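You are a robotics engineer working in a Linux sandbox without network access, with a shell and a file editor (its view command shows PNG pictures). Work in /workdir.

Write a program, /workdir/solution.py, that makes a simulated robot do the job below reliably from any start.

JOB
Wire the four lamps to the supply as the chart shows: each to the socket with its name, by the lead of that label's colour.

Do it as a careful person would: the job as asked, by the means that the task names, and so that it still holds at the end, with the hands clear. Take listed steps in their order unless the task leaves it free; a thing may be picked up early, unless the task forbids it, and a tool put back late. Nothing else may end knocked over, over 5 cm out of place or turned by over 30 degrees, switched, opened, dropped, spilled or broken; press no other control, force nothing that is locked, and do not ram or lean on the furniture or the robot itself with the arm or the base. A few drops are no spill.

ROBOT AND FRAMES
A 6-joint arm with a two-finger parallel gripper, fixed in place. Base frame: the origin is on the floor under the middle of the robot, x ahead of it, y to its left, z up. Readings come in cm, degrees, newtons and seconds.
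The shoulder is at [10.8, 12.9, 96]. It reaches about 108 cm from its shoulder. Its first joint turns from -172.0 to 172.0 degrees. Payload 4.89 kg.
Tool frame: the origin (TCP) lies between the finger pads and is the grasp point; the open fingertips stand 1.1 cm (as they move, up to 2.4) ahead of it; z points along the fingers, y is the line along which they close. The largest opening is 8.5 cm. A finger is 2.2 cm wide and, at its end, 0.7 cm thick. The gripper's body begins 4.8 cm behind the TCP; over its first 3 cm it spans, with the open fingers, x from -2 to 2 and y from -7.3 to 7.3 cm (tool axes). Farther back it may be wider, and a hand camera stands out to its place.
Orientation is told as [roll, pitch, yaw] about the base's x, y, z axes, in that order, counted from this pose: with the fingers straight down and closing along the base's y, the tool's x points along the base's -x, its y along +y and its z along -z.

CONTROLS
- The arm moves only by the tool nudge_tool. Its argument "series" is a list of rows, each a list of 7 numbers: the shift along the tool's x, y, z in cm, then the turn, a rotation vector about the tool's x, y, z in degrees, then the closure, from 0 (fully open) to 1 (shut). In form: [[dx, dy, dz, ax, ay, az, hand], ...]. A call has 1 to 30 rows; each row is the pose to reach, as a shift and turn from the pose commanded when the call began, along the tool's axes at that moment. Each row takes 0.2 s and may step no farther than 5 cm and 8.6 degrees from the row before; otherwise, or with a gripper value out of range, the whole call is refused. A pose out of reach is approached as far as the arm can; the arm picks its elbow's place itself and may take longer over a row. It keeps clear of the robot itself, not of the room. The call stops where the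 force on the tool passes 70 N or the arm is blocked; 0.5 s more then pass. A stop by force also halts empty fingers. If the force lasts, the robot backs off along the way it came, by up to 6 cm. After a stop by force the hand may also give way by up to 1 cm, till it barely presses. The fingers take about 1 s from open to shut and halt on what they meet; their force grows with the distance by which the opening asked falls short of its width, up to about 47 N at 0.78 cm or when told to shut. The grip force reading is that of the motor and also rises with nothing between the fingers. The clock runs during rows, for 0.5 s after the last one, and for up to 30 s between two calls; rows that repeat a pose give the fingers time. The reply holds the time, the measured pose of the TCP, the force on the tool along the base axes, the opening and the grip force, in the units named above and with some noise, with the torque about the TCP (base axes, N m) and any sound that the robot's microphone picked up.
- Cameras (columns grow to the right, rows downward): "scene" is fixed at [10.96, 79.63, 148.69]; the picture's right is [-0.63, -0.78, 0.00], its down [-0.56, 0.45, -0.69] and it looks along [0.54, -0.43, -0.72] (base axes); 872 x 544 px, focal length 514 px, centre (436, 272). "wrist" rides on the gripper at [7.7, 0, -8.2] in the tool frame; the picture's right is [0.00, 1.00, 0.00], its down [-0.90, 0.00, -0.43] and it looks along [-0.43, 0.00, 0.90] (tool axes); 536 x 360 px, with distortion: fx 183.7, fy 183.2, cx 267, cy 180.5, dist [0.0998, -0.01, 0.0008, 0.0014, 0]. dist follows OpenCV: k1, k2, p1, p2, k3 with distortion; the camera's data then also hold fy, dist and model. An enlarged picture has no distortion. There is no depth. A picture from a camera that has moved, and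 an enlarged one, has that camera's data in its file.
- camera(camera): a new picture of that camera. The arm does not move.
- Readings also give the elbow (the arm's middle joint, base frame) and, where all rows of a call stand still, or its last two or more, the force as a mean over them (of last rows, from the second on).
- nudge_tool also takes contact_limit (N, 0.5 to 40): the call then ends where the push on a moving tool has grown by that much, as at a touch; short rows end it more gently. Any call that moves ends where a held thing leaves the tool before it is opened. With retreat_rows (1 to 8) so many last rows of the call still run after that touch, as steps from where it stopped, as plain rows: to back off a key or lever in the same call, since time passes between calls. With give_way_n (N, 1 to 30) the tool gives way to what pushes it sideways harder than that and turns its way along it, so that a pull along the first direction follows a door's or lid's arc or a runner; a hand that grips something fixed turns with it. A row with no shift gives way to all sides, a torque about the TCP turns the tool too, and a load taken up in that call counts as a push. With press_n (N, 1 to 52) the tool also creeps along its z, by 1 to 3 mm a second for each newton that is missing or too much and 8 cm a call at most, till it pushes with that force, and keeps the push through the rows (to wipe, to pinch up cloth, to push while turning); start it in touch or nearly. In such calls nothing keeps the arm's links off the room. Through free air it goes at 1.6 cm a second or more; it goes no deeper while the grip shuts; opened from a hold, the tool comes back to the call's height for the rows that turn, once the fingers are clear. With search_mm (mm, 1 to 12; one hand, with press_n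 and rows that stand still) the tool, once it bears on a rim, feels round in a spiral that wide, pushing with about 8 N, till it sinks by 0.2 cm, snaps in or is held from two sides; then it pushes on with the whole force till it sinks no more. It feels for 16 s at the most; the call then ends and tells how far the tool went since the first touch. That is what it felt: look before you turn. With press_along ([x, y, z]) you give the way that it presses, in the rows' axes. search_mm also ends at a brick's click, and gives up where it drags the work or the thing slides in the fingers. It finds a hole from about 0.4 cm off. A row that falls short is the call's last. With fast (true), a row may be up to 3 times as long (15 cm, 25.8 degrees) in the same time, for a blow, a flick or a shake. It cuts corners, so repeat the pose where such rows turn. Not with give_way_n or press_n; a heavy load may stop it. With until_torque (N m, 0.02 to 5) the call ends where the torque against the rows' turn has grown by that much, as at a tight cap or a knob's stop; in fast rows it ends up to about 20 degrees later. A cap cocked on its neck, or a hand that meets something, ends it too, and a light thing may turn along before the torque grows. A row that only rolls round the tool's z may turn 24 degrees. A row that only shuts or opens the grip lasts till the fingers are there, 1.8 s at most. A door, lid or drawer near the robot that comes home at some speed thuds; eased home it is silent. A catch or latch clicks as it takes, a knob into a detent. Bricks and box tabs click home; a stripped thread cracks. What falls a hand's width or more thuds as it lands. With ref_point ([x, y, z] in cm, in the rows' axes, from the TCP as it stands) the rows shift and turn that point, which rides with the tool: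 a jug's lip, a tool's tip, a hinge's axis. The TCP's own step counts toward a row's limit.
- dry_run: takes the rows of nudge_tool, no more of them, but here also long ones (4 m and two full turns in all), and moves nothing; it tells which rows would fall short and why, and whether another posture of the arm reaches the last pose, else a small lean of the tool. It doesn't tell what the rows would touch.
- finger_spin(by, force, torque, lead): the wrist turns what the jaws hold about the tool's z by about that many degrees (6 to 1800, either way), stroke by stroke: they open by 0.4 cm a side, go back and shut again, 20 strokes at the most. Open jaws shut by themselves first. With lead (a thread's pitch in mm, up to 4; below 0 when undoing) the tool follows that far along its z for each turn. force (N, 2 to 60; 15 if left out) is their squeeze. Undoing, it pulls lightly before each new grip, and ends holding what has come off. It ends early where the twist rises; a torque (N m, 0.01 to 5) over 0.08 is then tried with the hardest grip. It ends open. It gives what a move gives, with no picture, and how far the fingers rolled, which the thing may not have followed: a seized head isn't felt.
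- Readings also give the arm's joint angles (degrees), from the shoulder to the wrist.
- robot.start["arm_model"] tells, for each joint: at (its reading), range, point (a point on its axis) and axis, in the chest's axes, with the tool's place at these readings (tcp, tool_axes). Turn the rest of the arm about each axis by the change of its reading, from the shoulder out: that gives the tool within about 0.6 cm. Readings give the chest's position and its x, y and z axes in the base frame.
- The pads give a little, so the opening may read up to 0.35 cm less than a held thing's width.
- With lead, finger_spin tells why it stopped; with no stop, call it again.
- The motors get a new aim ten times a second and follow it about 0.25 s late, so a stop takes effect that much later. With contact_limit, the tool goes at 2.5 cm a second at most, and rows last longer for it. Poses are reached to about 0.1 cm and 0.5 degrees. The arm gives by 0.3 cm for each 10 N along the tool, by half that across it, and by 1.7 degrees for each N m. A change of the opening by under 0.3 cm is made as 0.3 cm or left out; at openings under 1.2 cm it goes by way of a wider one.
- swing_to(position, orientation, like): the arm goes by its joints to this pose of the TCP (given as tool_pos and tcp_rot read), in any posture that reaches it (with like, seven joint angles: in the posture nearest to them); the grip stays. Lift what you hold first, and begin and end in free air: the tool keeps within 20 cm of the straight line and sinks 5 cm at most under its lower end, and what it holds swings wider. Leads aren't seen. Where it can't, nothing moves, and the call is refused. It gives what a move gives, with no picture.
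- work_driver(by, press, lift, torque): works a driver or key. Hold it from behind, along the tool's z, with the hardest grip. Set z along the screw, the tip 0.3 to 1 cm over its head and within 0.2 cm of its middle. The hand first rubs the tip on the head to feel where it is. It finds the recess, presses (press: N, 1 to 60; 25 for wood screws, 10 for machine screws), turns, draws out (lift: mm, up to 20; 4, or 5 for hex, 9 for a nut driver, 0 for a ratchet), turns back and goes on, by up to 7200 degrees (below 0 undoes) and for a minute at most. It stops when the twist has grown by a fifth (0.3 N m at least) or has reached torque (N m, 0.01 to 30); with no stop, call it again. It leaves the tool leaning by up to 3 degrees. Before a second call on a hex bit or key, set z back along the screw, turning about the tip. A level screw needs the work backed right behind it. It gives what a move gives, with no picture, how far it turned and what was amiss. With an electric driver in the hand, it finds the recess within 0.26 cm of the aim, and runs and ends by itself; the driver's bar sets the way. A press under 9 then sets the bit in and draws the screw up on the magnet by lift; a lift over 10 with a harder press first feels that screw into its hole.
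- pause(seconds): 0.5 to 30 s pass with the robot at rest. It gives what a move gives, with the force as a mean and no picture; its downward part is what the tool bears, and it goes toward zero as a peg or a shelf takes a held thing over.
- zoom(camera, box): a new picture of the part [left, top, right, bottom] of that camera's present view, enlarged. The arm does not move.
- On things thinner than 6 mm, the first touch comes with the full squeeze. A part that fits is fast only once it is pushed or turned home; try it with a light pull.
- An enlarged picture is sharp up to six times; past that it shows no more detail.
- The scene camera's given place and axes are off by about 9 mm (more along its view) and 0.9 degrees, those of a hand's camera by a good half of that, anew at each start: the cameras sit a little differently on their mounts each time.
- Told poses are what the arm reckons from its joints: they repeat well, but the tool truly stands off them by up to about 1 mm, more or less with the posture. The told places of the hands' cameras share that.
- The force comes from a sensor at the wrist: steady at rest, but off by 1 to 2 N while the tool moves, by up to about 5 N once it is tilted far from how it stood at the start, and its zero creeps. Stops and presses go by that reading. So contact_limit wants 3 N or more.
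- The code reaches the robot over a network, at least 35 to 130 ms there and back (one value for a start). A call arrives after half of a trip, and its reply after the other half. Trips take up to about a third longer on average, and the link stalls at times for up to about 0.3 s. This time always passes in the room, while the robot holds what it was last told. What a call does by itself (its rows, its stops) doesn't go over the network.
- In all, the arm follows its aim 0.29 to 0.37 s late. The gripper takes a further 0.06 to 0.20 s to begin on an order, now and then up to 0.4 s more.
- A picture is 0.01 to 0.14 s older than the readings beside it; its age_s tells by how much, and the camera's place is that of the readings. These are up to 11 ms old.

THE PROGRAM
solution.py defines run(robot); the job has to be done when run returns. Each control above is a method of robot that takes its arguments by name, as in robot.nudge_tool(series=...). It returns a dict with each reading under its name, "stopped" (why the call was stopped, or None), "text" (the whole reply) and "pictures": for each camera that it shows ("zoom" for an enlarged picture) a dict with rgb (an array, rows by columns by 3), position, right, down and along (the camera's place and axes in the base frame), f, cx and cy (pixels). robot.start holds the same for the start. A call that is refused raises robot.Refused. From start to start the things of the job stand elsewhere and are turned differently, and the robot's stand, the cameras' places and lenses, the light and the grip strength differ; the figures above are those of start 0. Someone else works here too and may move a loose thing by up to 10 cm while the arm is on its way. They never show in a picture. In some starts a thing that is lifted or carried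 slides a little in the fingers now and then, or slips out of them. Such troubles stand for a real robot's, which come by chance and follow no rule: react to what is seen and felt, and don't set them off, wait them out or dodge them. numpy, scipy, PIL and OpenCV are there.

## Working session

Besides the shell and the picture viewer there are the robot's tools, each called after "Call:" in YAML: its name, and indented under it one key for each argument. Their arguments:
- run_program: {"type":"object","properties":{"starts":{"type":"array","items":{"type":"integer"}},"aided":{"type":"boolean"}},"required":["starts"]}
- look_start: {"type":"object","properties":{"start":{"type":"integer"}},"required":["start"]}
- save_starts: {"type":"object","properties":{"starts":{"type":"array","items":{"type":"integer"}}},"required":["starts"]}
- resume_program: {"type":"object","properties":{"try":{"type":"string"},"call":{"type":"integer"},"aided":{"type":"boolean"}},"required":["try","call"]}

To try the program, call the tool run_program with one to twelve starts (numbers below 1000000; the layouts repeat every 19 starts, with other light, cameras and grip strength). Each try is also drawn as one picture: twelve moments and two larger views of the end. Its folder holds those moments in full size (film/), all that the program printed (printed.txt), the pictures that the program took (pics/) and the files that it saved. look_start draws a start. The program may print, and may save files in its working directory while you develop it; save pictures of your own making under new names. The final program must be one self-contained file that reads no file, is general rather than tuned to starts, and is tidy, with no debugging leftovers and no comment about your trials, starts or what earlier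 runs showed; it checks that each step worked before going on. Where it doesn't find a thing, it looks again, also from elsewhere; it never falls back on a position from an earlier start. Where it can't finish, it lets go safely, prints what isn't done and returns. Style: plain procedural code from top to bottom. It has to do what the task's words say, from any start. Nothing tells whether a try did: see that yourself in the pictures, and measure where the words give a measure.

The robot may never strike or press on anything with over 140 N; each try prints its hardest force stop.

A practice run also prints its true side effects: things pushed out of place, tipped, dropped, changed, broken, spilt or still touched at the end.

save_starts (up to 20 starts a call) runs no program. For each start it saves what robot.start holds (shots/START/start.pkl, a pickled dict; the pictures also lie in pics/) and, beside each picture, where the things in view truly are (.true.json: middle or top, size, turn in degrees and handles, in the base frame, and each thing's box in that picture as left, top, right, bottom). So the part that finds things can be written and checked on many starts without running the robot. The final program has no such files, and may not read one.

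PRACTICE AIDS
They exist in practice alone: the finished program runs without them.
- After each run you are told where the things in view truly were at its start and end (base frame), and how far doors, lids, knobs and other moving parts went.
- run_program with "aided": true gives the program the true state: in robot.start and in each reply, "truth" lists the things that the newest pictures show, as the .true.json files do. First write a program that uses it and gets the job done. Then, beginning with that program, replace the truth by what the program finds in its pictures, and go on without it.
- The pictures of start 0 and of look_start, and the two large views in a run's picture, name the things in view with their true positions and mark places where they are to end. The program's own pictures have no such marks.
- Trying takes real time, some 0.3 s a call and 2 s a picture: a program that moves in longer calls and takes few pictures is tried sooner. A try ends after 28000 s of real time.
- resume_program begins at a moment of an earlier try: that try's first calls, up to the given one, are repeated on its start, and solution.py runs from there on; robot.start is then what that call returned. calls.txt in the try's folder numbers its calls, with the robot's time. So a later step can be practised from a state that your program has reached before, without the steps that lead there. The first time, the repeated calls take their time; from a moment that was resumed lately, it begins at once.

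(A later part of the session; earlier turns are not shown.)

```bash
cd /workdir; cat src/a_base.py src/b_strips.py
```

```text
"""Wire four lamps to the supply, each by the lead of its label's colour.

Units are cm, degrees and newtons. A plug's axes are its width, its thickness
and the way its nose points; its place is the middle of its coloured body.
"""
from itertools import combinations, permutations, product

import cv2
import numpy as np
from scipy.ndimage import gaussian_filter1d, map_coordinates
from scipy.optimize import least_squares
from scipy.spatial import cKDTree
from scipy.spatial.transform import Rotation, Slerp

UP = np.array([0.0, 0.0, 1.0])
HUES = {"red": (2, 13), "yellow": (51, 13), "green": (136, 24), "blue": (-138, 22)}

# The two socket strips: socket pitch, label size, label-to-socket distance, height over the bench,
# and their solid parts, told from the middle of the label row (half length, front, back, height).
STRIPS = {
    "supply": {"pitch": 6.0, "label": (5.2, 1.5), "reach": 3.2, "height": 4.2,
               "parts": [(12.35, -1.25, 5.75, 4.2), (14.5, 1.0, 3.5, 0.5)]},
    "lamp": {"pitch": 8.0, "label": (6.0, 1.5), "reach": 2.8, "height": 3.4,
             "parts": [(15.75, -1.3, 4.45, 3.4), (16.5, -2.25, 14.25, 0.45), (15.3, 5.4, 12.1, 5.3)]},
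}
LAMP_BEHIND, HOLE, HOLE_RAISED = 5.95, (1.2, 0.7), 0.04

# The plug: half sizes of body and nose, the sleeve's length and two radii, and the cord's length.
BODY = np.array([0.9, 0.7, 1.3])
NOSE = np.array([0.55, 0.3, 0.5])
SLEEVE = np.array([1.0, 0.45, 0.3])
ROUND = np.array([0.16, 0.06])
PLUG_TIP = UP * (BODY[2] + 2 * NOSE[2])
CORD, CORD_RADIUS = 42.0, 0.2
CORNERS = np.array(list(product((-1, 1), repeat=3)), float)

# The hand: jaw stroke, opening for a pinch, fingertip ahead of the TCP, half a finger's width, camera place and axes.
STROKE, PINCH, TIP, PAD = 8.5, 1.8, 2.43, 1.1
EYE = np.array([7.7, 0.0, -8.2])
EYE_AXES = np.array([[0.0, -0.9022, -0.4313], [1.0, 0.0, 0.0], [0.0, -0.4313, 0.9022]])

# The arm: its two long links, TCP to wrist, the wrist's two offsets, and the usable span of the two links.
UPPER_ARM, FOREARM, HAND_LENGTH, WRIST_DROP, WRIST_SIDE, SPAN = 41.9, 39.2, 24.2, 10.0, 13.4, 80.3

# How far the fingers slant from square to the plug toward its nose when it is taken to be plugged in, best first.
SLANTS = (60, 65, 54, 48, 42)

# Offsets along and across the camera's view at which the plug is offered to its socket, one after the other.
SEARCH = [(0, 0), (0, 0), (0.08, 0), (-0.08, 0), (0, 0.06), (0, -0.06), (0.16, 0), (-0.16, 0)]

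# How far from a socket, outward along its row and to the rear, the plug's tip goes to sweep cords off it.
STROKES = [(6, 0), (-2.5, 0), (0, 0), (0, 1.6), (0, -3), (0, 0)]

# How far a plug that stands in its socket may well be off, along and about the base axes.
IN_SOCKET = (0.1, 0.1, 0.4, 1, 1, 1)

# What is known about the scene; filled in as the robot looks and moves.
world = {}


# ---------------------------------------------------------------- geometry

def unit(v):
    v = np.asarray(v, float)
    return v / (np.linalg.norm(v, axis=-1, keepdims=True) + 1e-12)


def heading(degrees):
    a = np.radians(degrees)
    return np.stack([np.cos(a), np.sin(a), 0 * a], -1)


def azimuth(v):
    return np.degrees(np.arctan2(v[..., 1], v[..., 0]))


def turned(vector):
    return Rotation.from_rotvec(vector, degrees=True).as_matrix()


def angle_between(a, b):
    return np.degrees(np.arccos(np.clip(np.sum(unit(a) * unit(b), -1), -1, 1)))


def compose(outer, inner):
    return outer[0] + outer[1] @ inner[0], outer[1] @ inner[1]


def inverse(pose):
    return -pose[1].T @ pose[0], pose[1].T


def shifted(pose, shift):
    return pose[0] + shift, pose[1]


def placed(pose, local):
    return pose[0] + local @ pose[1].T


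def turn_between(a, b):
    return np.degrees(np.arccos(np.clip((np.sum(a * b, (-2, -1)) - 1) / 2, -1, 1)))


def tool_axes(head, slant):
    """Camera toward the azimuth head; the fingers swing that way from straight down by slant."""
    h, a = heading(head), np.radians(slant)
    z = h * np.sin(a) - UP * np.cos(a)
    x = h * np.cos(a) + UP * np.sin(a)
    return np.column_stack([x, np.cross(z, x), z])


# ---------------------------------------------------------------- pictures

def view_of(picture):
    """A picture with its camera as told: place, axes as columns, lens."""
    axes = np.column_stack([picture["right"], picture["down"], picture["along"]])
    left, _, right = np.linalg.svd(axes)
    dist = picture.get("dist")
    return {"rgb": np.ascontiguousarray(picture["rgb"]), "at": np.array(picture["position"], float),
            "axes": left @ right, "f": np.array([picture["f"], picture.get("fy", picture["f"])]),
            "c": np.array([picture["cx"], picture["cy"]]),
            "dist": None if dist is None else np.array(dist, float), "maps": {}}


def remounted(view, mount):
    """The view with its camera shifted and turned on its mount."""
    return {**view, "at": view["at"] + view["axes"] @ mount[:3], "axes": view["axes"] @ turned(mount[3:])}


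def project(view, points):
    q = (np.asarray(points, float) - view["at"]) @ view["axes"]
    depth = np.maximum(q[..., 2], 1e-3)
    x, y = q[..., 0] / depth, q[..., 1] / depth
    if view["dist"] is not None:
        k1, k2, p1, p2, k3 = view["dist"]
        r2 = np.minimum(x * x + y * y, 4.0)
        g = 1 + r2 * (k1 + r2 * (k2 + r2 * k3))
        x, y = (x * g + 2 * p1 * x * y + p2 * (r2 + 2 * x * x),
                y * g + p1 * (r2 + 2 * y * y) + 2 * p2 * x * y)
    return np.stack([x, y], -1) * view["f"] + view["c"]


def scale_at(view, point):
    """Pixels to the centimetre."""
    return view["f"][0] / ((point - view["at"]) @ view["axes"][:, 2])


def rays(view, pixels):
    q = (np.asarray(pixels, float).reshape(-1, 2) - view["c"]) / view["f"]
    if view["dist"] is not None:
        q = cv2.undistortPointsIter(q[:, None], np.eye(3), view["dist"], None, None, (3, 30, 1e-6))[:, 0]
    return unit(np.column_stack([q, np.ones(len(q))]) @ view["axes"].T)


def on_level(view, pixels, z):
    d = rays(view, pixels)
    return view["at"] + d * ((z - view["at"][2]) / np.minimum(d[:, 2], -1e-3))[:, None]


def in_picture(view, pixels, margin=0):
    size = np.array(view["rgb"].shape[1::-1])
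    return np.all((pixels >= margin) & (pixels <= size - 1 - margin), -1)


def sample(image, pixels):
    return map_coordinates(image, [pixels[..., 1], pixels[..., 0]], order=1, mode="nearest")


def layer(view, name):
    """A map made from the picture: "light", "white", saturation ("any" or a colour's), or ("chroma", colour)."""
    maps = view["maps"]
    if not maps:
        f = cv2.GaussianBlur(view["rgb"].astype(np.float32), (0, 0), 0.7)
        few = f[::4, ::4].reshape(-1, 3)
        grey = few[(np.ptp(few, axis=1) < 0.2 * few.max(1)) & (few.max(1) > 60)]
        if len(grey) > 200:
            cast = grey.mean(0)
            f = f * (cast.mean() / cast)
        a, b = f[..., 0] - (f[..., 1] + f[..., 2]) / 2, (f[..., 1] - f[..., 2]) * 0.866
        hue, maps["light"], maps["white"] = np.degrees(np.arctan2(b, a)), f.max(-1), f.min(-1)
        maps["any"] = np.hypot(a, b) / (maps["light"] + 15)
        for colour, (middle, spread) in HUES.items():
            off = np.abs((hue - middle + 180) % 360 - 180)
            maps[colour] = maps["any"] * np.clip((spread - off) / 4 + 0.5, 0, 1)
            maps["chroma", colour] = np.hypot(a, b) * np.clip((2 * spread + 10 - off) / (spread + 10), 0, 1)
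    return maps[name]


def find_edges(view, name, pixels, normals, reach, sign, breadth):
    """How far along its normal from each pixel the map steps up (sign 1), down (-1) or either way (0),
    and how steeply."""
    across = np.arange(-reach - 2, reach + 2.01, 0.5)
    sideways = normals[:, None, None, ::-1] * [-1, 1] * np.linspace(-breadth, breadth, 7)[:, None, None]
    grid = pixels[:, None, None] + sideways + normals[:, None, None] * across[:, None]
    slope = 2 * gaussian_filter1d(sample(layer(view, name), grid).mean(1), 1.6, axis=1, order=1, mode="nearest")
    slope = slope * sign if sign else np.abs(slope)
    peak = np.zeros(slope.shape, bool)
    peak[:, 3:-3] = (slope[:, 3:-3] >= slope[:, 2:-4]) & (slope[:, 3:-3] >= slope[:, 4:-2])
    k = np.clip(np.argmax(slope * peak * np.exp(-0.7 * (across / reach) ** 2), 1), 1, len(across) - 2)
    each = np.arange(len(pixels))
    before, at, after = slope[each, k - 1], slope[each, k], slope[each, k + 1]
    offset = across[k] + np.clip(0.25 * (before - after) / np.minimum(before - 2 * at + after, -1e-9), -0.5, 0.5)
    return offset, np.where(peak[each, k] & in_picture(view, pixels, 3), np.maximum(at, 0), 0)


def outward(view, points, tangents, middle):
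    """The pixels of points on an outline, and the outline's normals there, away from the middle."""
    pixels = project(view, points)
    normals = unit(project(view, points + 0.01 * tangents) - pixels)[:, ::-1] * [-1, 1]
    return pixels, normals * np.sign(np.sum(normals * (pixels - project(view, middle)), -1))[:, None]


def patches(mask, least):
    """Convex outlines of a mask's patches, with their middles."""
    found = []
    for contour in cv2.findContours(mask.astype(np.uint8), cv2.RETR_EXTERNAL, cv2.CHAIN_APPROX_NONE)[0]:
        hull = cv2.convexHull(contour)
        m = cv2.moments(hull)
        if m["m00"] >= least:
            found.append((np.array([m["m10"], m["m01"]]) / m["m00"], hull[:, 0].astype(float)))
    return found


# ---------------------------------------------------------------- the socket strips

def label_rows(view):
    """Evenly spaced rows of the four label colours, laid on a level 100 cm under the camera."""
    spots = {}
    for colour in HUES:
        strength = layer(view, colour)
        middles = []
        for threshold in (0.12, 0.2, 0.32):
            mask = cv2.morphologyEx((strength > threshold).astype(np.uint8), cv2.MORPH_CLOSE, np.ones((3, 3)))
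            middles += [middle for middle, _ in patches(mask, 12)]
        if not middles:
            return []
        spots[colour] = on_level(view, np.array(middles), view["at"][2] - 100)[:, :2]
    rows = []
    for order in permutations(HUES):
        first, last = spots[order[0]][:, None], spots[order[3]][None]
        pitch = np.linalg.norm(last - first, axis=-1) / 3
        miss = sum(np.linalg.norm((first + (last - first) * k / 3)[:, :, None] - spots[order[k]], axis=-1).min(-1)
                   for k in (1, 2)) / (pitch + 1e-6)
        for i, j in np.argwhere((miss < 0.22) & (pitch > 3) & (pitch < 40)):
            rows.append({"order": order, "middle": (first[i, 0] + last[0, j]) / 2, "pitch": pitch[i, j],
                         "along": unit(last[0, j] - first[i, 0]), "miss": miss[i, j]})
    return rows


def find_strips(view):
    """Rough places of the supply and of the lamp strip behind it from one picture, or None."""
    best, least = None, 0.6
    wide, narrow = STRIPS["lamp"]["pitch"], STRIPS["supply"]["pitch"]
    for lamp, supply in permutations(label_rows(view), 2):
        ratio = supply["pitch"] / lamp["pitch"] * wide / narrow
        cost = lamp["miss"] + supply["miss"] + 3 * abs(ratio - 1.02)
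        if abs(ratio - 1.02) > 0.09 or cost > least:
            continue
        along, scale = lamp["along"], wide / lamp["pitch"]
        gap, back = (lamp["middle"] - supply["middle"]) * scale, np.array([-along[1], along[0]])
        from_robot = (view["at"] - world["shoulder"])[:2] + (lamp["middle"] - view["at"][:2]) * scale
        skew = np.linalg.norm(supply["along"] - along)
        if skew < min(0.15, least - cost) and abs(gap @ along) < 8 and 8 < gap @ back < 22 and from_robot @ back > 0:
            best, least = {"lamp": lamp, "supply": supply}, cost + skew
    if best is None:
        return None
    drop = 100 * wide / best["lamp"]["pitch"] + STRIPS["lamp"]["height"]
    strips = {}
    for name, row in best.items():
        down = drop - STRIPS[name]["height"]
        middle = view["at"][:2] + (row["middle"] - view["at"][:2]) * down / 100
        strips[name] = {"order": row["order"], "middle": np.r_[middle, view["at"][2] - down],
                        "yaw": float(azimuth(row["along"]))}
    return strips


def strip_point(strip, along, across, up=0.0):
    """A point told from the middle of a strip's label row."""
    return (strip["middle"] + np.multiply.outer(along, heading(strip["yaw"]))
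            + np.multiply.outer(across, heading(strip["yaw"] + 90)) + np.multiply.outer(up, UP))


def place_in_row(name, strip, colour):
    return (strip["order"].index(colour) - 1.5) * STRIPS[name]["pitch"]


def label_corners(name, strip, colour):
    length, width = STRIPS[name]["label"]
    return strip_point(strip, place_in_row(name, strip, colour) + np.array([-1, 1, 1, -1]) * length / 2,
                       np.array([-1, -1, 1, 1]) * width / 2)


def socket_of(name, colour):
    strip = world["strips"][name]
    return strip_point(strip, place_in_row(name, strip, colour), STRIPS[name]["reach"])


def rectangle(length, width):
    """Points round a level rectangle, told from its middle, and the outline's direction at each."""
    points, tangents = [], []
    for side in (-1, 1):
        points += [[k * length, side * width / 2, 0] for k in np.linspace(-0.42, 0.42, 8)]
        points += [[side * length / 2, k * width, 0] for k in np.linspace(-0.25, 0.25, 4)]
        tangents += [[1, 0, 0]] * 8 + [[0, 1, 0]] * 4
    return np.array(points), np.array(tangents, float)


def socket_seen(view, name, colour):
    """Where on the strip's top the picture shows that socket's hole, which is darker than its rim, or None."""
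    local, tangents = (part @ turned(UP * world["strips"][name]["yaw"]).T for part in rectangle(*HOLE))
    local, reckoned = local + HOLE_RAISED * UP, socket_of(name, colour)
    places = product(np.arange(-0.25, 0.26, 0.025), np.arange(-0.45, 0.46, 0.025), [0])
    places = reckoned + np.array(list(places)) @ world["board"].T
    normals, pixels = outward(view, reckoned + local, tangents, reckoned)[1], project(view, places[:, None] + local)
    inner, outer = (sample(layer(view, "light"), pixels + side * normals) for side in (-1.5, 1.5))
    middle = places[np.argmax(np.mean(np.tanh(8 * (outer - inner) / (outer + inner + 10)), 1))]
    for _ in range(2):
        pixels = project(view, middle + local)
        offset, steep = find_edges(view, "light", pixels, normals, 2.5, 1, 2.0)
        seen, pixels = steep > 1.5, pixels + normals * offset[:, None]
        if seen.mean() < 0.7:
            return None
        middle = np.r_[least_squares(
            lambda x: np.sum((project(view, np.r_[x, reckoned[2]] + local) - pixels) * normals, -1)[seen],
            middle[:2], loss="soft_l1").x, reckoned[2]]
    return middle if abs((middle - reckoned) @ world["board"][:, 0]) < 0.2 else None


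def cords_at(view, name, colour):
    """The colours of the cords that the picture shows round that socket's hole, where the plug or a finger
    would pinch them."""
    spots = np.array(list(product(np.arange(-1.5, 1.51, 0.1), np.arange(-1.0, 1.11, 0.1), [0])))
    spots = spots[(np.abs(spots[:, :2]) > np.divide(HOLE, 2) + 0.15).any(1)]
    pixels = project(view, socket_of(name, colour) + spots @ world["board"].T)
    return [other for other in HUES if np.mean(sample(layer(view, other), pixels) > 0.25) > 0.06]


def label_marks(view, name, colour, reach):
    """Where the picture shows that label's edges, within reach (cm) of where they are expected."""
    strip = world["strips"][name]
    local, tangents = rectangle(*STRIPS[name]["label"])
    local[:, 0] += place_in_row(name, strip, colour)
    points = strip_point(strip, *local.T)
    pixels, normals = outward(view, points, tangents @ turned(UP * strip["yaw"]).T, points.mean(0))
    scale = view["f"][0] / np.linalg.norm(points.mean(0) - view["at"])
    offset, steep = find_edges(view, ("chroma", colour), pixels, normals, max(reach * scale, 1.5), -1, 0.2 * scale)
    seen = (steep > 3) & (steep > 0.5 * np.percentile(steep, 80))
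    return local[seen], normals[seen], (pixels + normals * offset[:, None])[seen]


def label_middle(view, name, colour):
    """The pixel at the middle of that label, if the picture shows it whole near where it is expected."""
    corners = project(view, label_corners(name, world["strips"][name], colour))
    if not in_picture(view, corners).all():
        return None
    area, length = cv2.contourArea(corners.astype(np.float32)), np.linalg.norm(corners[0] - corners[2])
    mask = cv2.morphologyEx((layer(view, colour) > 0.2).astype(np.uint8), cv2.MORPH_CLOSE, np.ones((3, 3)))
    near = [middle for middle, hull in patches(mask, 0.75 * area)
            if cv2.contourArea(hull.astype(np.float32)) < 1.4 * area
            and np.linalg.norm(middle - corners.mean(0)) < 0.55 * length]
    return min(near, key=lambda m: np.linalg.norm(m - corners.mean(0))) if near else None


def calibrate(views):
    """Fit the hand camera's mount and both strips to the labels in several pictures; gives the miss in pixels."""
    strips = world["strips"]

    def adopt(x):
        world["mount"] = x[:6]
        for strip, part in zip(strips.values(), x[6:].reshape(-1, 4)):
            strip["middle"], strip["yaw"] = part[:3], part[3]
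        return [remounted(view, x[:6]) for view in views]

    def misses(x, marks):
        mounted = adopt(x)
        parts = [np.sum((project(mounted[k], strip_point(strips[name], *local.T)) - pixels) * normals, -1)
                 for k, name, local, normals, pixels in marks]
        return np.concatenate(parts + [0.3 * x[:6]])

    x = np.concatenate([world["mount"]] + [np.r_[strip["middle"], strip["yaw"]] for strip in strips.values()])
    for reach in (None, None, 0.25, 0.12, 0.1):
        marks = []
        for (k, view), name, colour in product(enumerate(adopt(x)), strips, HUES):
            if reach:
                marks.append((k, name, *label_marks(view, name, colour, reach)))
            elif (middle := label_middle(view, name, colour)) is not None:
                local = [[place_in_row(name, strips[name], colour), 0, 0]] * 2
                marks.append((k, name, np.array(local), np.eye(2), np.array([middle] * 2)))
        if len(marks) < 3 * len(views):
            return np.inf
        fit = least_squares(misses, x, args=(marks,), loss="cauchy", f_scale=0.4 if reach else 2.0, max_nfev=25)
        x = fit.x
    adopt(x)
    return np.median(np.abs(fit.fun)) if len(fit.fun) > 60 * len(views) else np.inf
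```

```bash
cd /workdir; cat src/c_plugs.py
```

```text
# ---------------------------------------------------------------- plugs in pictures

def plug_parts():
    """Body, nose and sleeve in the plug's axes: the corners of each, and the radius that rounds it."""
    ring = heading(np.arange(0, 360, 30))
    return {"body": (CORNERS * (BODY - ROUND[0]), ROUND[0]),
            "nose": (CORNERS * (NOSE + UP * 0.1 - ROUND[1]) + UP * (BODY[2] + NOSE[2] - 0.1), ROUND[1]),
            "sleeve": (np.vstack([ring * SLEEVE[1] - UP * BODY[2],
                                  ring * SLEEVE[2] - UP * (BODY[2] + SLEEVE[0])]), 0.0)}


def depth_inside(hull, pixels):
    return np.array([cv2.pointPolygonTest(hull, (float(x), float(y)), True) for x, y in pixels])


def plug_outline(view, plug):
    """Points on the visible outline of each part, in the plug's axes, with the outline's direction."""
    eye = (view["at"] - plug[0]) @ plug[1]
    scale = view["f"][0] / np.linalg.norm(eye)
    outline, hulls = {}, {}
    for part, (corners, radius) in plug_parts().items():
        ring = corners[cv2.convexHull(project(view, placed(plug, corners)).astype(np.float32),
                                      returnPoints=False)[:, 0]]
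        points, tangents, rim = [np.zeros((0, 3))], [np.zeros((0, 3))], []
        for a, b in zip(ring, np.roll(ring, -1, 0)):
            out = unit(np.cross(b - a, a - eye))
            out *= radius * np.sign(out @ (a - corners.mean(0)))
            count = int(np.linalg.norm(np.cross(b - a, unit(a - eye))) / 0.22)
            points.append(a + out + np.outer((np.arange(count) + 1) / (count + 1), b - a))
            tangents.append(np.tile(unit(b - a), (count, 1)))
            rim += [a + out, b + out]
        points, tangents = np.vstack(points), np.vstack(tangents)
        bare = (points[:, 2] > BODY[2] + 0.1) | (part != "nose")
        outline[part] = points[bare], tangents[bare], corners.mean(0)
        hulls[part] = cv2.convexHull(project(view, placed(plug, np.array(rim))).astype(np.float32))
    nearest = "nose" if eye[2] > BODY[2] else "sleeve" if eye[2] < -BODY[2] else "body"
    for part, (points, tangents, middle) in outline.items():
        cover = nearest if part in ("body", nearest) else "body"
        if cover != part and len(points):
            shown = depth_inside(hulls[cover], project(view, placed(plug, points))) < -0.1 * scale
            outline[part] = points[shown], tangents[shown], middle
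    return outline, scale


def plug_marks(view, colour, plug, reach):
    """Per part: the picture's scale, outline points, their normals, the pixels where the picture shows them,
    and which it shows."""
    outline, scale = plug_outline(view, plug)
    steps = {"body": (("chroma", colour), -1, 1.5), "nose": ("light", 0, 2.0), "sleeve": ("light", 1, 2.0)}
    marks = []
    for part, (local, tangents, middle) in outline.items():
        if len(local):
            name, sign, least = steps[part]
            pixels, normals = outward(view, placed(plug, local), tangents @ plug[1].T, placed(plug, middle))
            span = max(reach * scale, 1.5)
            if part == "body" and reach > 0.1:
                name, least = colour, 0.02
            offset, steep = find_edges(view, name, pixels, normals, span, sign, 0.09 * scale)
            marks.append((part, scale, local, normals, pixels + normals * offset[:, None], steep > least))
    return marks


def fit_plug(views, colour, plug, slack=(2, 2, 2, 40, 40, 40), reaches=(0.3, 0.2, 0.1, 0.06)):
    """Refine a plug's pose on the pictures' edges; slack is how far it may well lie off along and about the base
    axes, and each camera may stand a little off too. Also gives the share of its outline that they bear out."""
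    slack = np.r_[slack, [0.06] * 2 * len(views)]

    def moved(x):
        return plug[0] + x[:3], turned(x[3:6]) @ plug[1]

    def swayed(x):
        shifts = x[6:].reshape(-1, 2)
        return [{**view, "at": view["at"] + view["axes"][:, :2] @ shift} for view, shift in zip(views, shifts)]

    def gaps(x, marks):
        pose, cameras = moved(x), swayed(x)
        return [np.sum((project(cameras[k], placed(pose, local)) - pixels) * normals, -1) / scale
                for k, _, scale, local, normals, pixels, _ in marks]

    def misses(x, marks, blur):
        off = np.concatenate([gap[mark[-1]] for gap, mark in zip(gaps(x, marks), marks)]) / blur
        return np.r_[0.7 * off / (1 + off ** 2) ** 0.35, x / slack]

    def marks_at(x, reach):
        return [(k, *mark) for k, view in enumerate(swayed(x)) for mark in plug_marks(view, colour, moved(x), reach)]

    x = np.zeros(len(slack))
    for reach in reaches:
        x = least_squares(misses, x, args=(marks_at(x, reach), 0.3 * reach), max_nfev=8,
                          x_scale=np.r_[1, 1, 1, 30, 30, 30, np.ones(2 * len(views))]).x
    marks, borne = marks_at(x, 0.08), {part: [] for part in plug_parts()}
    for gap, (_, part, scale, *_, seen) in zip(gaps(x, marks), marks):
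        borne[part] += list(seen & (np.abs(gap) < max(0.035, 1 / scale)))
    return moved(x), {part: np.sum(hits) / max(len(hits), 3) for part, hits in borne.items()}


def disc(diameter):
    size = max(int(diameter / 2 + 0.5), 1) * 2 + 1
    return cv2.getStructuringElement(cv2.MORPH_ELLIPSE, (size, size))


def loose_mask(view, colour):
    """The pixels of that colour, without its labels, the lamps and its seated plugs."""
    mask = (layer(view, colour) > 0.2).astype(np.uint8)
    strips, known = world["strips"], []
    for name, strip in strips.items():
        size = np.r_[np.add(STRIPS[name]["label"], 0.5) / 2, 0.1]
        known.append(strip_point(strip, *(CORNERS * size + [place_in_row(name, strip, colour), 0, 0]).T))
        if (name, colour) in world["seated"]:
            known.append(socket_of(name, colour) + (CORNERS * (BODY + 0.25) + UP * BODY[2]) @ world["board"].T)
    if colour in ("red", "yellow"):
        ring = heading(np.arange(0, 360, 20))
        dome = np.vstack([ring * 3.3 - UP * 1.5, ring * 3.3 + UP * 0.6, ring * 2.4 + UP * 1.9])
        known += [socket_of("lamp", other) + LAMP_BEHIND * world["board"][:, 1] + dome for other in HUES]
    for points in known:
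        if ((points - view["at"]) @ view["axes"][:, 2]).min() > 2:
            cv2.fillConvexPoly(mask, cv2.convexHull(project(view, points).round().astype(np.int32)), 0)
    return mask


def broad_parts(mask, others, scale, breadth):
    """The parts of a mask that are too broad for a cord; other cords may lie across them."""
    mask = mask | (cv2.morphologyEx(mask, cv2.MORPH_CLOSE, disc(0.6 * scale)) & others)
    core = cv2.morphologyEx(mask, cv2.MORPH_OPEN, disc(breadth * scale))
    return cv2.dilate(core, disc(0.4 * scale)) & mask


def body_patches(view, colour, scale):
    """Patches that may be a plug's body, and the halves of those that are large enough for two plugs."""
    mask = broad_parts(loose_mask(view, colour), layer(view, "any") > 0.2, scale, 0.85)
    found, (y, x) = patches(mask, 1.2 * scale ** 2), np.indices(mask.shape)
    for middle, hull in list(found):
        patch = mask & cv2.fillConvexPoly(np.zeros_like(mask), hull.astype(np.int32), 1)
        if patch.sum() > 7 * scale ** 2:
            longest = np.linalg.eigh(np.cov(x[patch > 0], y[patch > 0]))[1][:, 1]
            along = (x - middle[0]) * longest[0] + (y - middle[1]) * longest[1]
            found += patches(patch & (np.abs(along) > 1.5), 2 * scale ** 2)
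    return found


def plug_guesses(views, hulls, middle):
    """The likeliest turns of a plug whose body shows those outlines."""
    k = np.arange(500) + 0.5
    height = 1 - k / 250
    noses = heading(137.508 * k) * np.sqrt(1 - height ** 2)[:, None] + np.outer(height, UP)
    level = unit(np.cross(UP, noses))
    rolls = np.radians(np.arange(0, 180, 15))[:, None, None]
    widths = (level * np.cos(rolls) + np.cross(noses, level) * np.sin(rolls)).reshape(-1, 3)
    noses = np.tile(noses, (len(rolls), 1))
    axes = np.stack([widths, np.cross(noses, widths), noses], -1)
    ways, cost = heading(np.arange(0, 180, 15))[:, :2], np.zeros(len(axes))
    for view, hull in zip(views, hulls):
        lens = ways @ (project(view, middle + 0.1 * np.eye(3)) - project(view, middle)).T / 0.1
        scale = np.linalg.norm(lens, axis=1)
        spans = np.abs(lens @ axes) @ (BODY - ROUND[0]) / scale + ROUND[0]
        cost += np.abs(spans - np.ptp(hull @ ways.T, axis=0) / 2 / scale).mean(1)
        light = layer(view, "light")
        dark = np.clip(2.5 - 4 * light / np.median(light), 0, 1) * (layer(view, "any") < 0.25)
        for end in (1, -1):
            points = middle + np.multiply.outer(end * np.array([1.55, 1.8, 2.05]), noses)
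            cost += 0.06 * end * sample(dark, project(view, points)).mean(0)
    guesses = []
    for i in np.argsort(cost)[:400]:
        if all(axes[i][:, 2] @ other[:, 2] < 0.9 or abs(axes[i][:, 0] @ other[:, 0]) < 0.85 for other in guesses):
            guesses.append(axes[i])
    return guesses[:3]


def likeness(borne):
    return (2 * borne["body"] + borne["nose"] + borne["sleeve"]) / 4


def plug_in(views, colour, near):
    """The pose of the plug that two or more of the pictures show near that place, or None."""
    scales = [scale_at(view, near) for view in views]
    spots, meets = [body_patches(view, colour, scale) for view, scale in zip(views, scales)], []
    for i, j in combinations(range(len(views)), 2):
        for (first, _), (second, _) in product(spots[i], spots[j]):
            ways, eyes = np.vstack([rays(views[i], first), rays(views[j], second)]), [views[i]["at"], views[j]["at"]]
            ends = eyes + ways * np.linalg.lstsq(ways.T * [1, -1], eyes[1] - eyes[0])[0][:, None]
            miss, middle = np.linalg.norm(ends[0] - ends[1]), ends.mean(0)
            seen = [(view, hull) for view, scale, found in zip(views, scales, spots) for pixel, hull in found
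                    if np.linalg.norm(pixel - project(view, middle)) < 0.5 * scale]
            if len(seen) > 1 and -0.3 < middle[2] - world["bench"] < 14:
                meets.append((np.linalg.norm(middle - near) + 4 * miss - 2 * len(seen), middle, seen))
    tested, best, most = [], None, 0.42
    for _, middle, seen in sorted(meets, key=lambda meet: meet[0]):
        if most < 0.65 and len(tested) < 5 and all(np.linalg.norm(middle - other) > 0.3 for other in tested):
            tested.append(middle)
            shown, hulls = zip(*seen)
            for axes in plug_guesses(shown, hulls, middle):
                plug, borne = fit_plug(shown, colour, (middle, axes))
                if likeness(borne) > most:
                    best, most = plug, likeness(borne)
    return best


def level_axes(plug):
    """The level ways along a lying plug and across it, as rows."""
    return heading(azimuth(plug[1][:, 2]) + np.array([0, 90]))


def neighbours(views, plug):
    """The spots beside a plug, told along and across it, at which all the pictures show another plug's body."""
    spots = np.array(list(product(np.arange(-3, 3.1, 0.5), (-2.4, -1.9, -1.4, 1.4, 1.9, 2.4))))
    for view in views:
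        loose = np.maximum.reduce([loose_mask(view, colour) for colour in HUES])
        bodies = broad_parts(loose, 0, scale_at(view, plug[0]), 1.15).astype(float)
        spots = spots[sample(bodies, project(view, plug[0] + spots @ level_axes(plug))) > 0.5]
    return spots


def blocking(spots):
    """Those of the spots beside a plug that lie where the fingers have to go."""
    return spots[(np.abs(spots[:, 1]) > 1.5) & (spots[:, 0] > -2.2) & (spots[:, 0] < 1.2)]


def held_edges(held, colour):
    """The edges of a held plug that the glossy pads leave clear. For each: points in the plug's axes,
    the way out of the plug, the radius that rounds it, and the map and the step in it that show it."""
    eye = (EYE - held[0]) @ held[1]
    k = int(abs(eye[1]) > abs(eye[0]))
    top, side, chroma = np.sign(eye[k]) * np.eye(3)[k], np.eye(3)[1 - k], ("chroma", colour)
    body, nose, behind = BODY - ROUND[0], NOSE - ROUND[1], eye[2] < -BODY[2]
    across = np.outer([-1, -0.33, 0.33, 1], side)
    tip, end = BODY[2] + 2 * NOSE[2], BODY[2] + SLEEVE[0]
    shoulders = np.outer([-1, -0.85, 0.85, 1], side) * (BODY[1 - k] - 0.2) - UP * body[2]
    root = (top * SLEEVE[1] - UP * BODY[2], 0) if behind else (top * body[k] - UP * body[2], ROUND[0])
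    edges = {"tip": (0.7 * nose[1 - k] * across + top * nose[k] + UP * (tip - ROUND[1]), UP, ROUND[1], "white", 0),
             "front": (0.7 * nose[1 - k] * across + top * body[k] + UP * body[2], UP, ROUND[0], "white", 1),
             "rear": (shoulders + top * body[k] * (-1 if behind else 1), -UP, ROUND[0], chroma, -1),
             "root": (0.08 * across + root[0], -UP, root[1], chroma, -1),
             "end": (0.05 * across + top * (CORD_RADIUS if eye[2] < -end else SLEEVE[2]) - UP * end, -UP, 0, chroma, 1)}
    for out in (side, -side):
        ahead, back = np.array([0.55, 0.4, 0.25]), np.array([0.3, 0.5, 0.7])
        edges["nose", out.sum()] = (out * nose[1 - k] + top * nose[k] + np.outer(tip - ahead, UP), out, ROUND[1],
                                    "white", 0)
        edges["sleeve", out.sum()] = (np.outer(SLEEVE[1] + back * (SLEEVE[2] - SLEEVE[1]), out)
                                      - np.outer(BODY[2] + back, UP), out, 0, "light", 1)
    return edges


def held_marks(view, colour, held, names, reach):
    """For those edges: their points, and the lines in the picture on which the points should fall."""
    plug, marks = compose(view["tool"], held), {}
    scale = view["f"][0] / np.linalg.norm(plug[0] - view["at"])
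    for name, (local, out, radius, shown_by, sign) in held_edges(held, colour).items():
        if name in names:
            pixels = project(view, placed(plug, local))
            normals = unit(project(view, placed(plug, local + 0.01 * out)) - pixels)
            offset, steep = find_edges(view, shown_by, pixels + normals * radius * scale, normals, reach * scale, sign,
                                       0.05 * scale)
            seen = steep > max(1.2, 0.4 * steep.max())
            marks[name] = local[seen], normals[seen] / scale, (pixels + normals * offset[:, None])[seen]
    return marks


def slid_poses(view, colour, held):
    """The likeliest poses of a held plug that may have slid far and pitched between the pads."""
    ray = unit((held[0] - EYE) * [1, 0, 1])
    x = np.array(list(product(np.arange(-1.1, 1.11, 0.04), np.arange(-0.9, 0.91, 0.1), np.arange(-32, 33, 2.0))))
    at = held[0] + np.outer(x[:, 0], np.cross([0, 1, 0], ray)) + np.outer(x[:, 1], ray)
    axes = turned(np.outer(x[:, 2], [0, 1, 0])) @ held[1]
    score, edges = -0.3 * np.linalg.norm(x / [1, 1, 30], axis=1), held_edges(held, colour)
    steps = {"front": (colour, 0.3), "root": (colour, 0.3), "rear": (colour, 0.3), "end": (colour, -0.3),
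             "tip": ("white", 25)}
    for name, (shown_by, full) in steps.items():
        local, out, radius = edges[name][:3]
        inner, outer = (sample(layer(view, shown_by), project(view, placed(view["tool"], at[:, None] + (
            local + (radius + side) * out) @ np.swapaxes(axes, 1, 2)))) for side in (-0.08, 0.08))
        fall = (inner - outer) / full
        score += np.clip(np.abs(fall) if name == "tip" else fall, 0, 1).mean(1)
    best = []
    for i in np.argsort(-score)[:500]:
        if all(np.linalg.norm((x[i] - x[j]) / [0.15, 0.5, 8]) > 1 for j in best):
            best.append(i)
    return [(at[i], axes[i]) for i in best[:3]]


def fit_held(view, colour, held):
    """Refine a held plug's pose; also gives how many of its five cross edges bear that out."""
    crossing, every = ("front", "root", "end", "tip", "rear"), list(held_edges(held, colour))
    top = np.cross(held[1][:, 2], [0, 1, 0])

    def moved(x):
        return held[0] + x[:3], turned([0, x[3], 0]) @ turned(top * x[4]) @ held[1]

    def gaps(x, marks):
        plug = compose(view["tool"], moved(x))
        return {name: np.sum((project(view, placed(plug, local)) - pixels) * normals, -1)
                for name, (local, normals, pixels) in marks.items()}

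    def misses(x, marks, blur):
        off = np.concatenate([gap / (blur + 0.04 * (name not in crossing)) for name, gap in gaps(x, marks).items()])
        return np.r_[0.5 * off / (1 + off ** 2) ** 0.35, x / [0.2, 0.1, 0.2, 5, 1.5]]

    x = np.zeros(5)
    for reach in (0.2, 0.12, 0.06):
        marks = held_marks(view, colour, moved(x), every, reach)
        x = least_squares(misses, x, args=(marks, 0.2 * reach), x_scale=[1, 1, 1, 30, 30], max_nfev=12).x
    off = gaps(x, held_marks(view, colour, moved(x), crossing, 0.06))
    return moved(x), sum(np.sum(np.sort(np.exp(-(gap / 0.03) ** 2))[-2:]) / 2 for gap in off.values())


def pose_in_hand(view, colour, held):
    """Where the picture shows the held plug in the tool's frame, and how many of its cross edges bear that out."""
    fits = [fit_held(view, colour, held)]
    if fits[0][1] < 4.6:
        fits += [fit_held(view, colour, guess) for guess in slid_poses(view, colour, held)]
    return max(fits, key=lambda fit: fit[1] - 0.5 * np.hypot(np.linalg.norm(fit[0][0] - held[0]),
                                                             turn_between(fit[0][1], held[1]) / 25))
```

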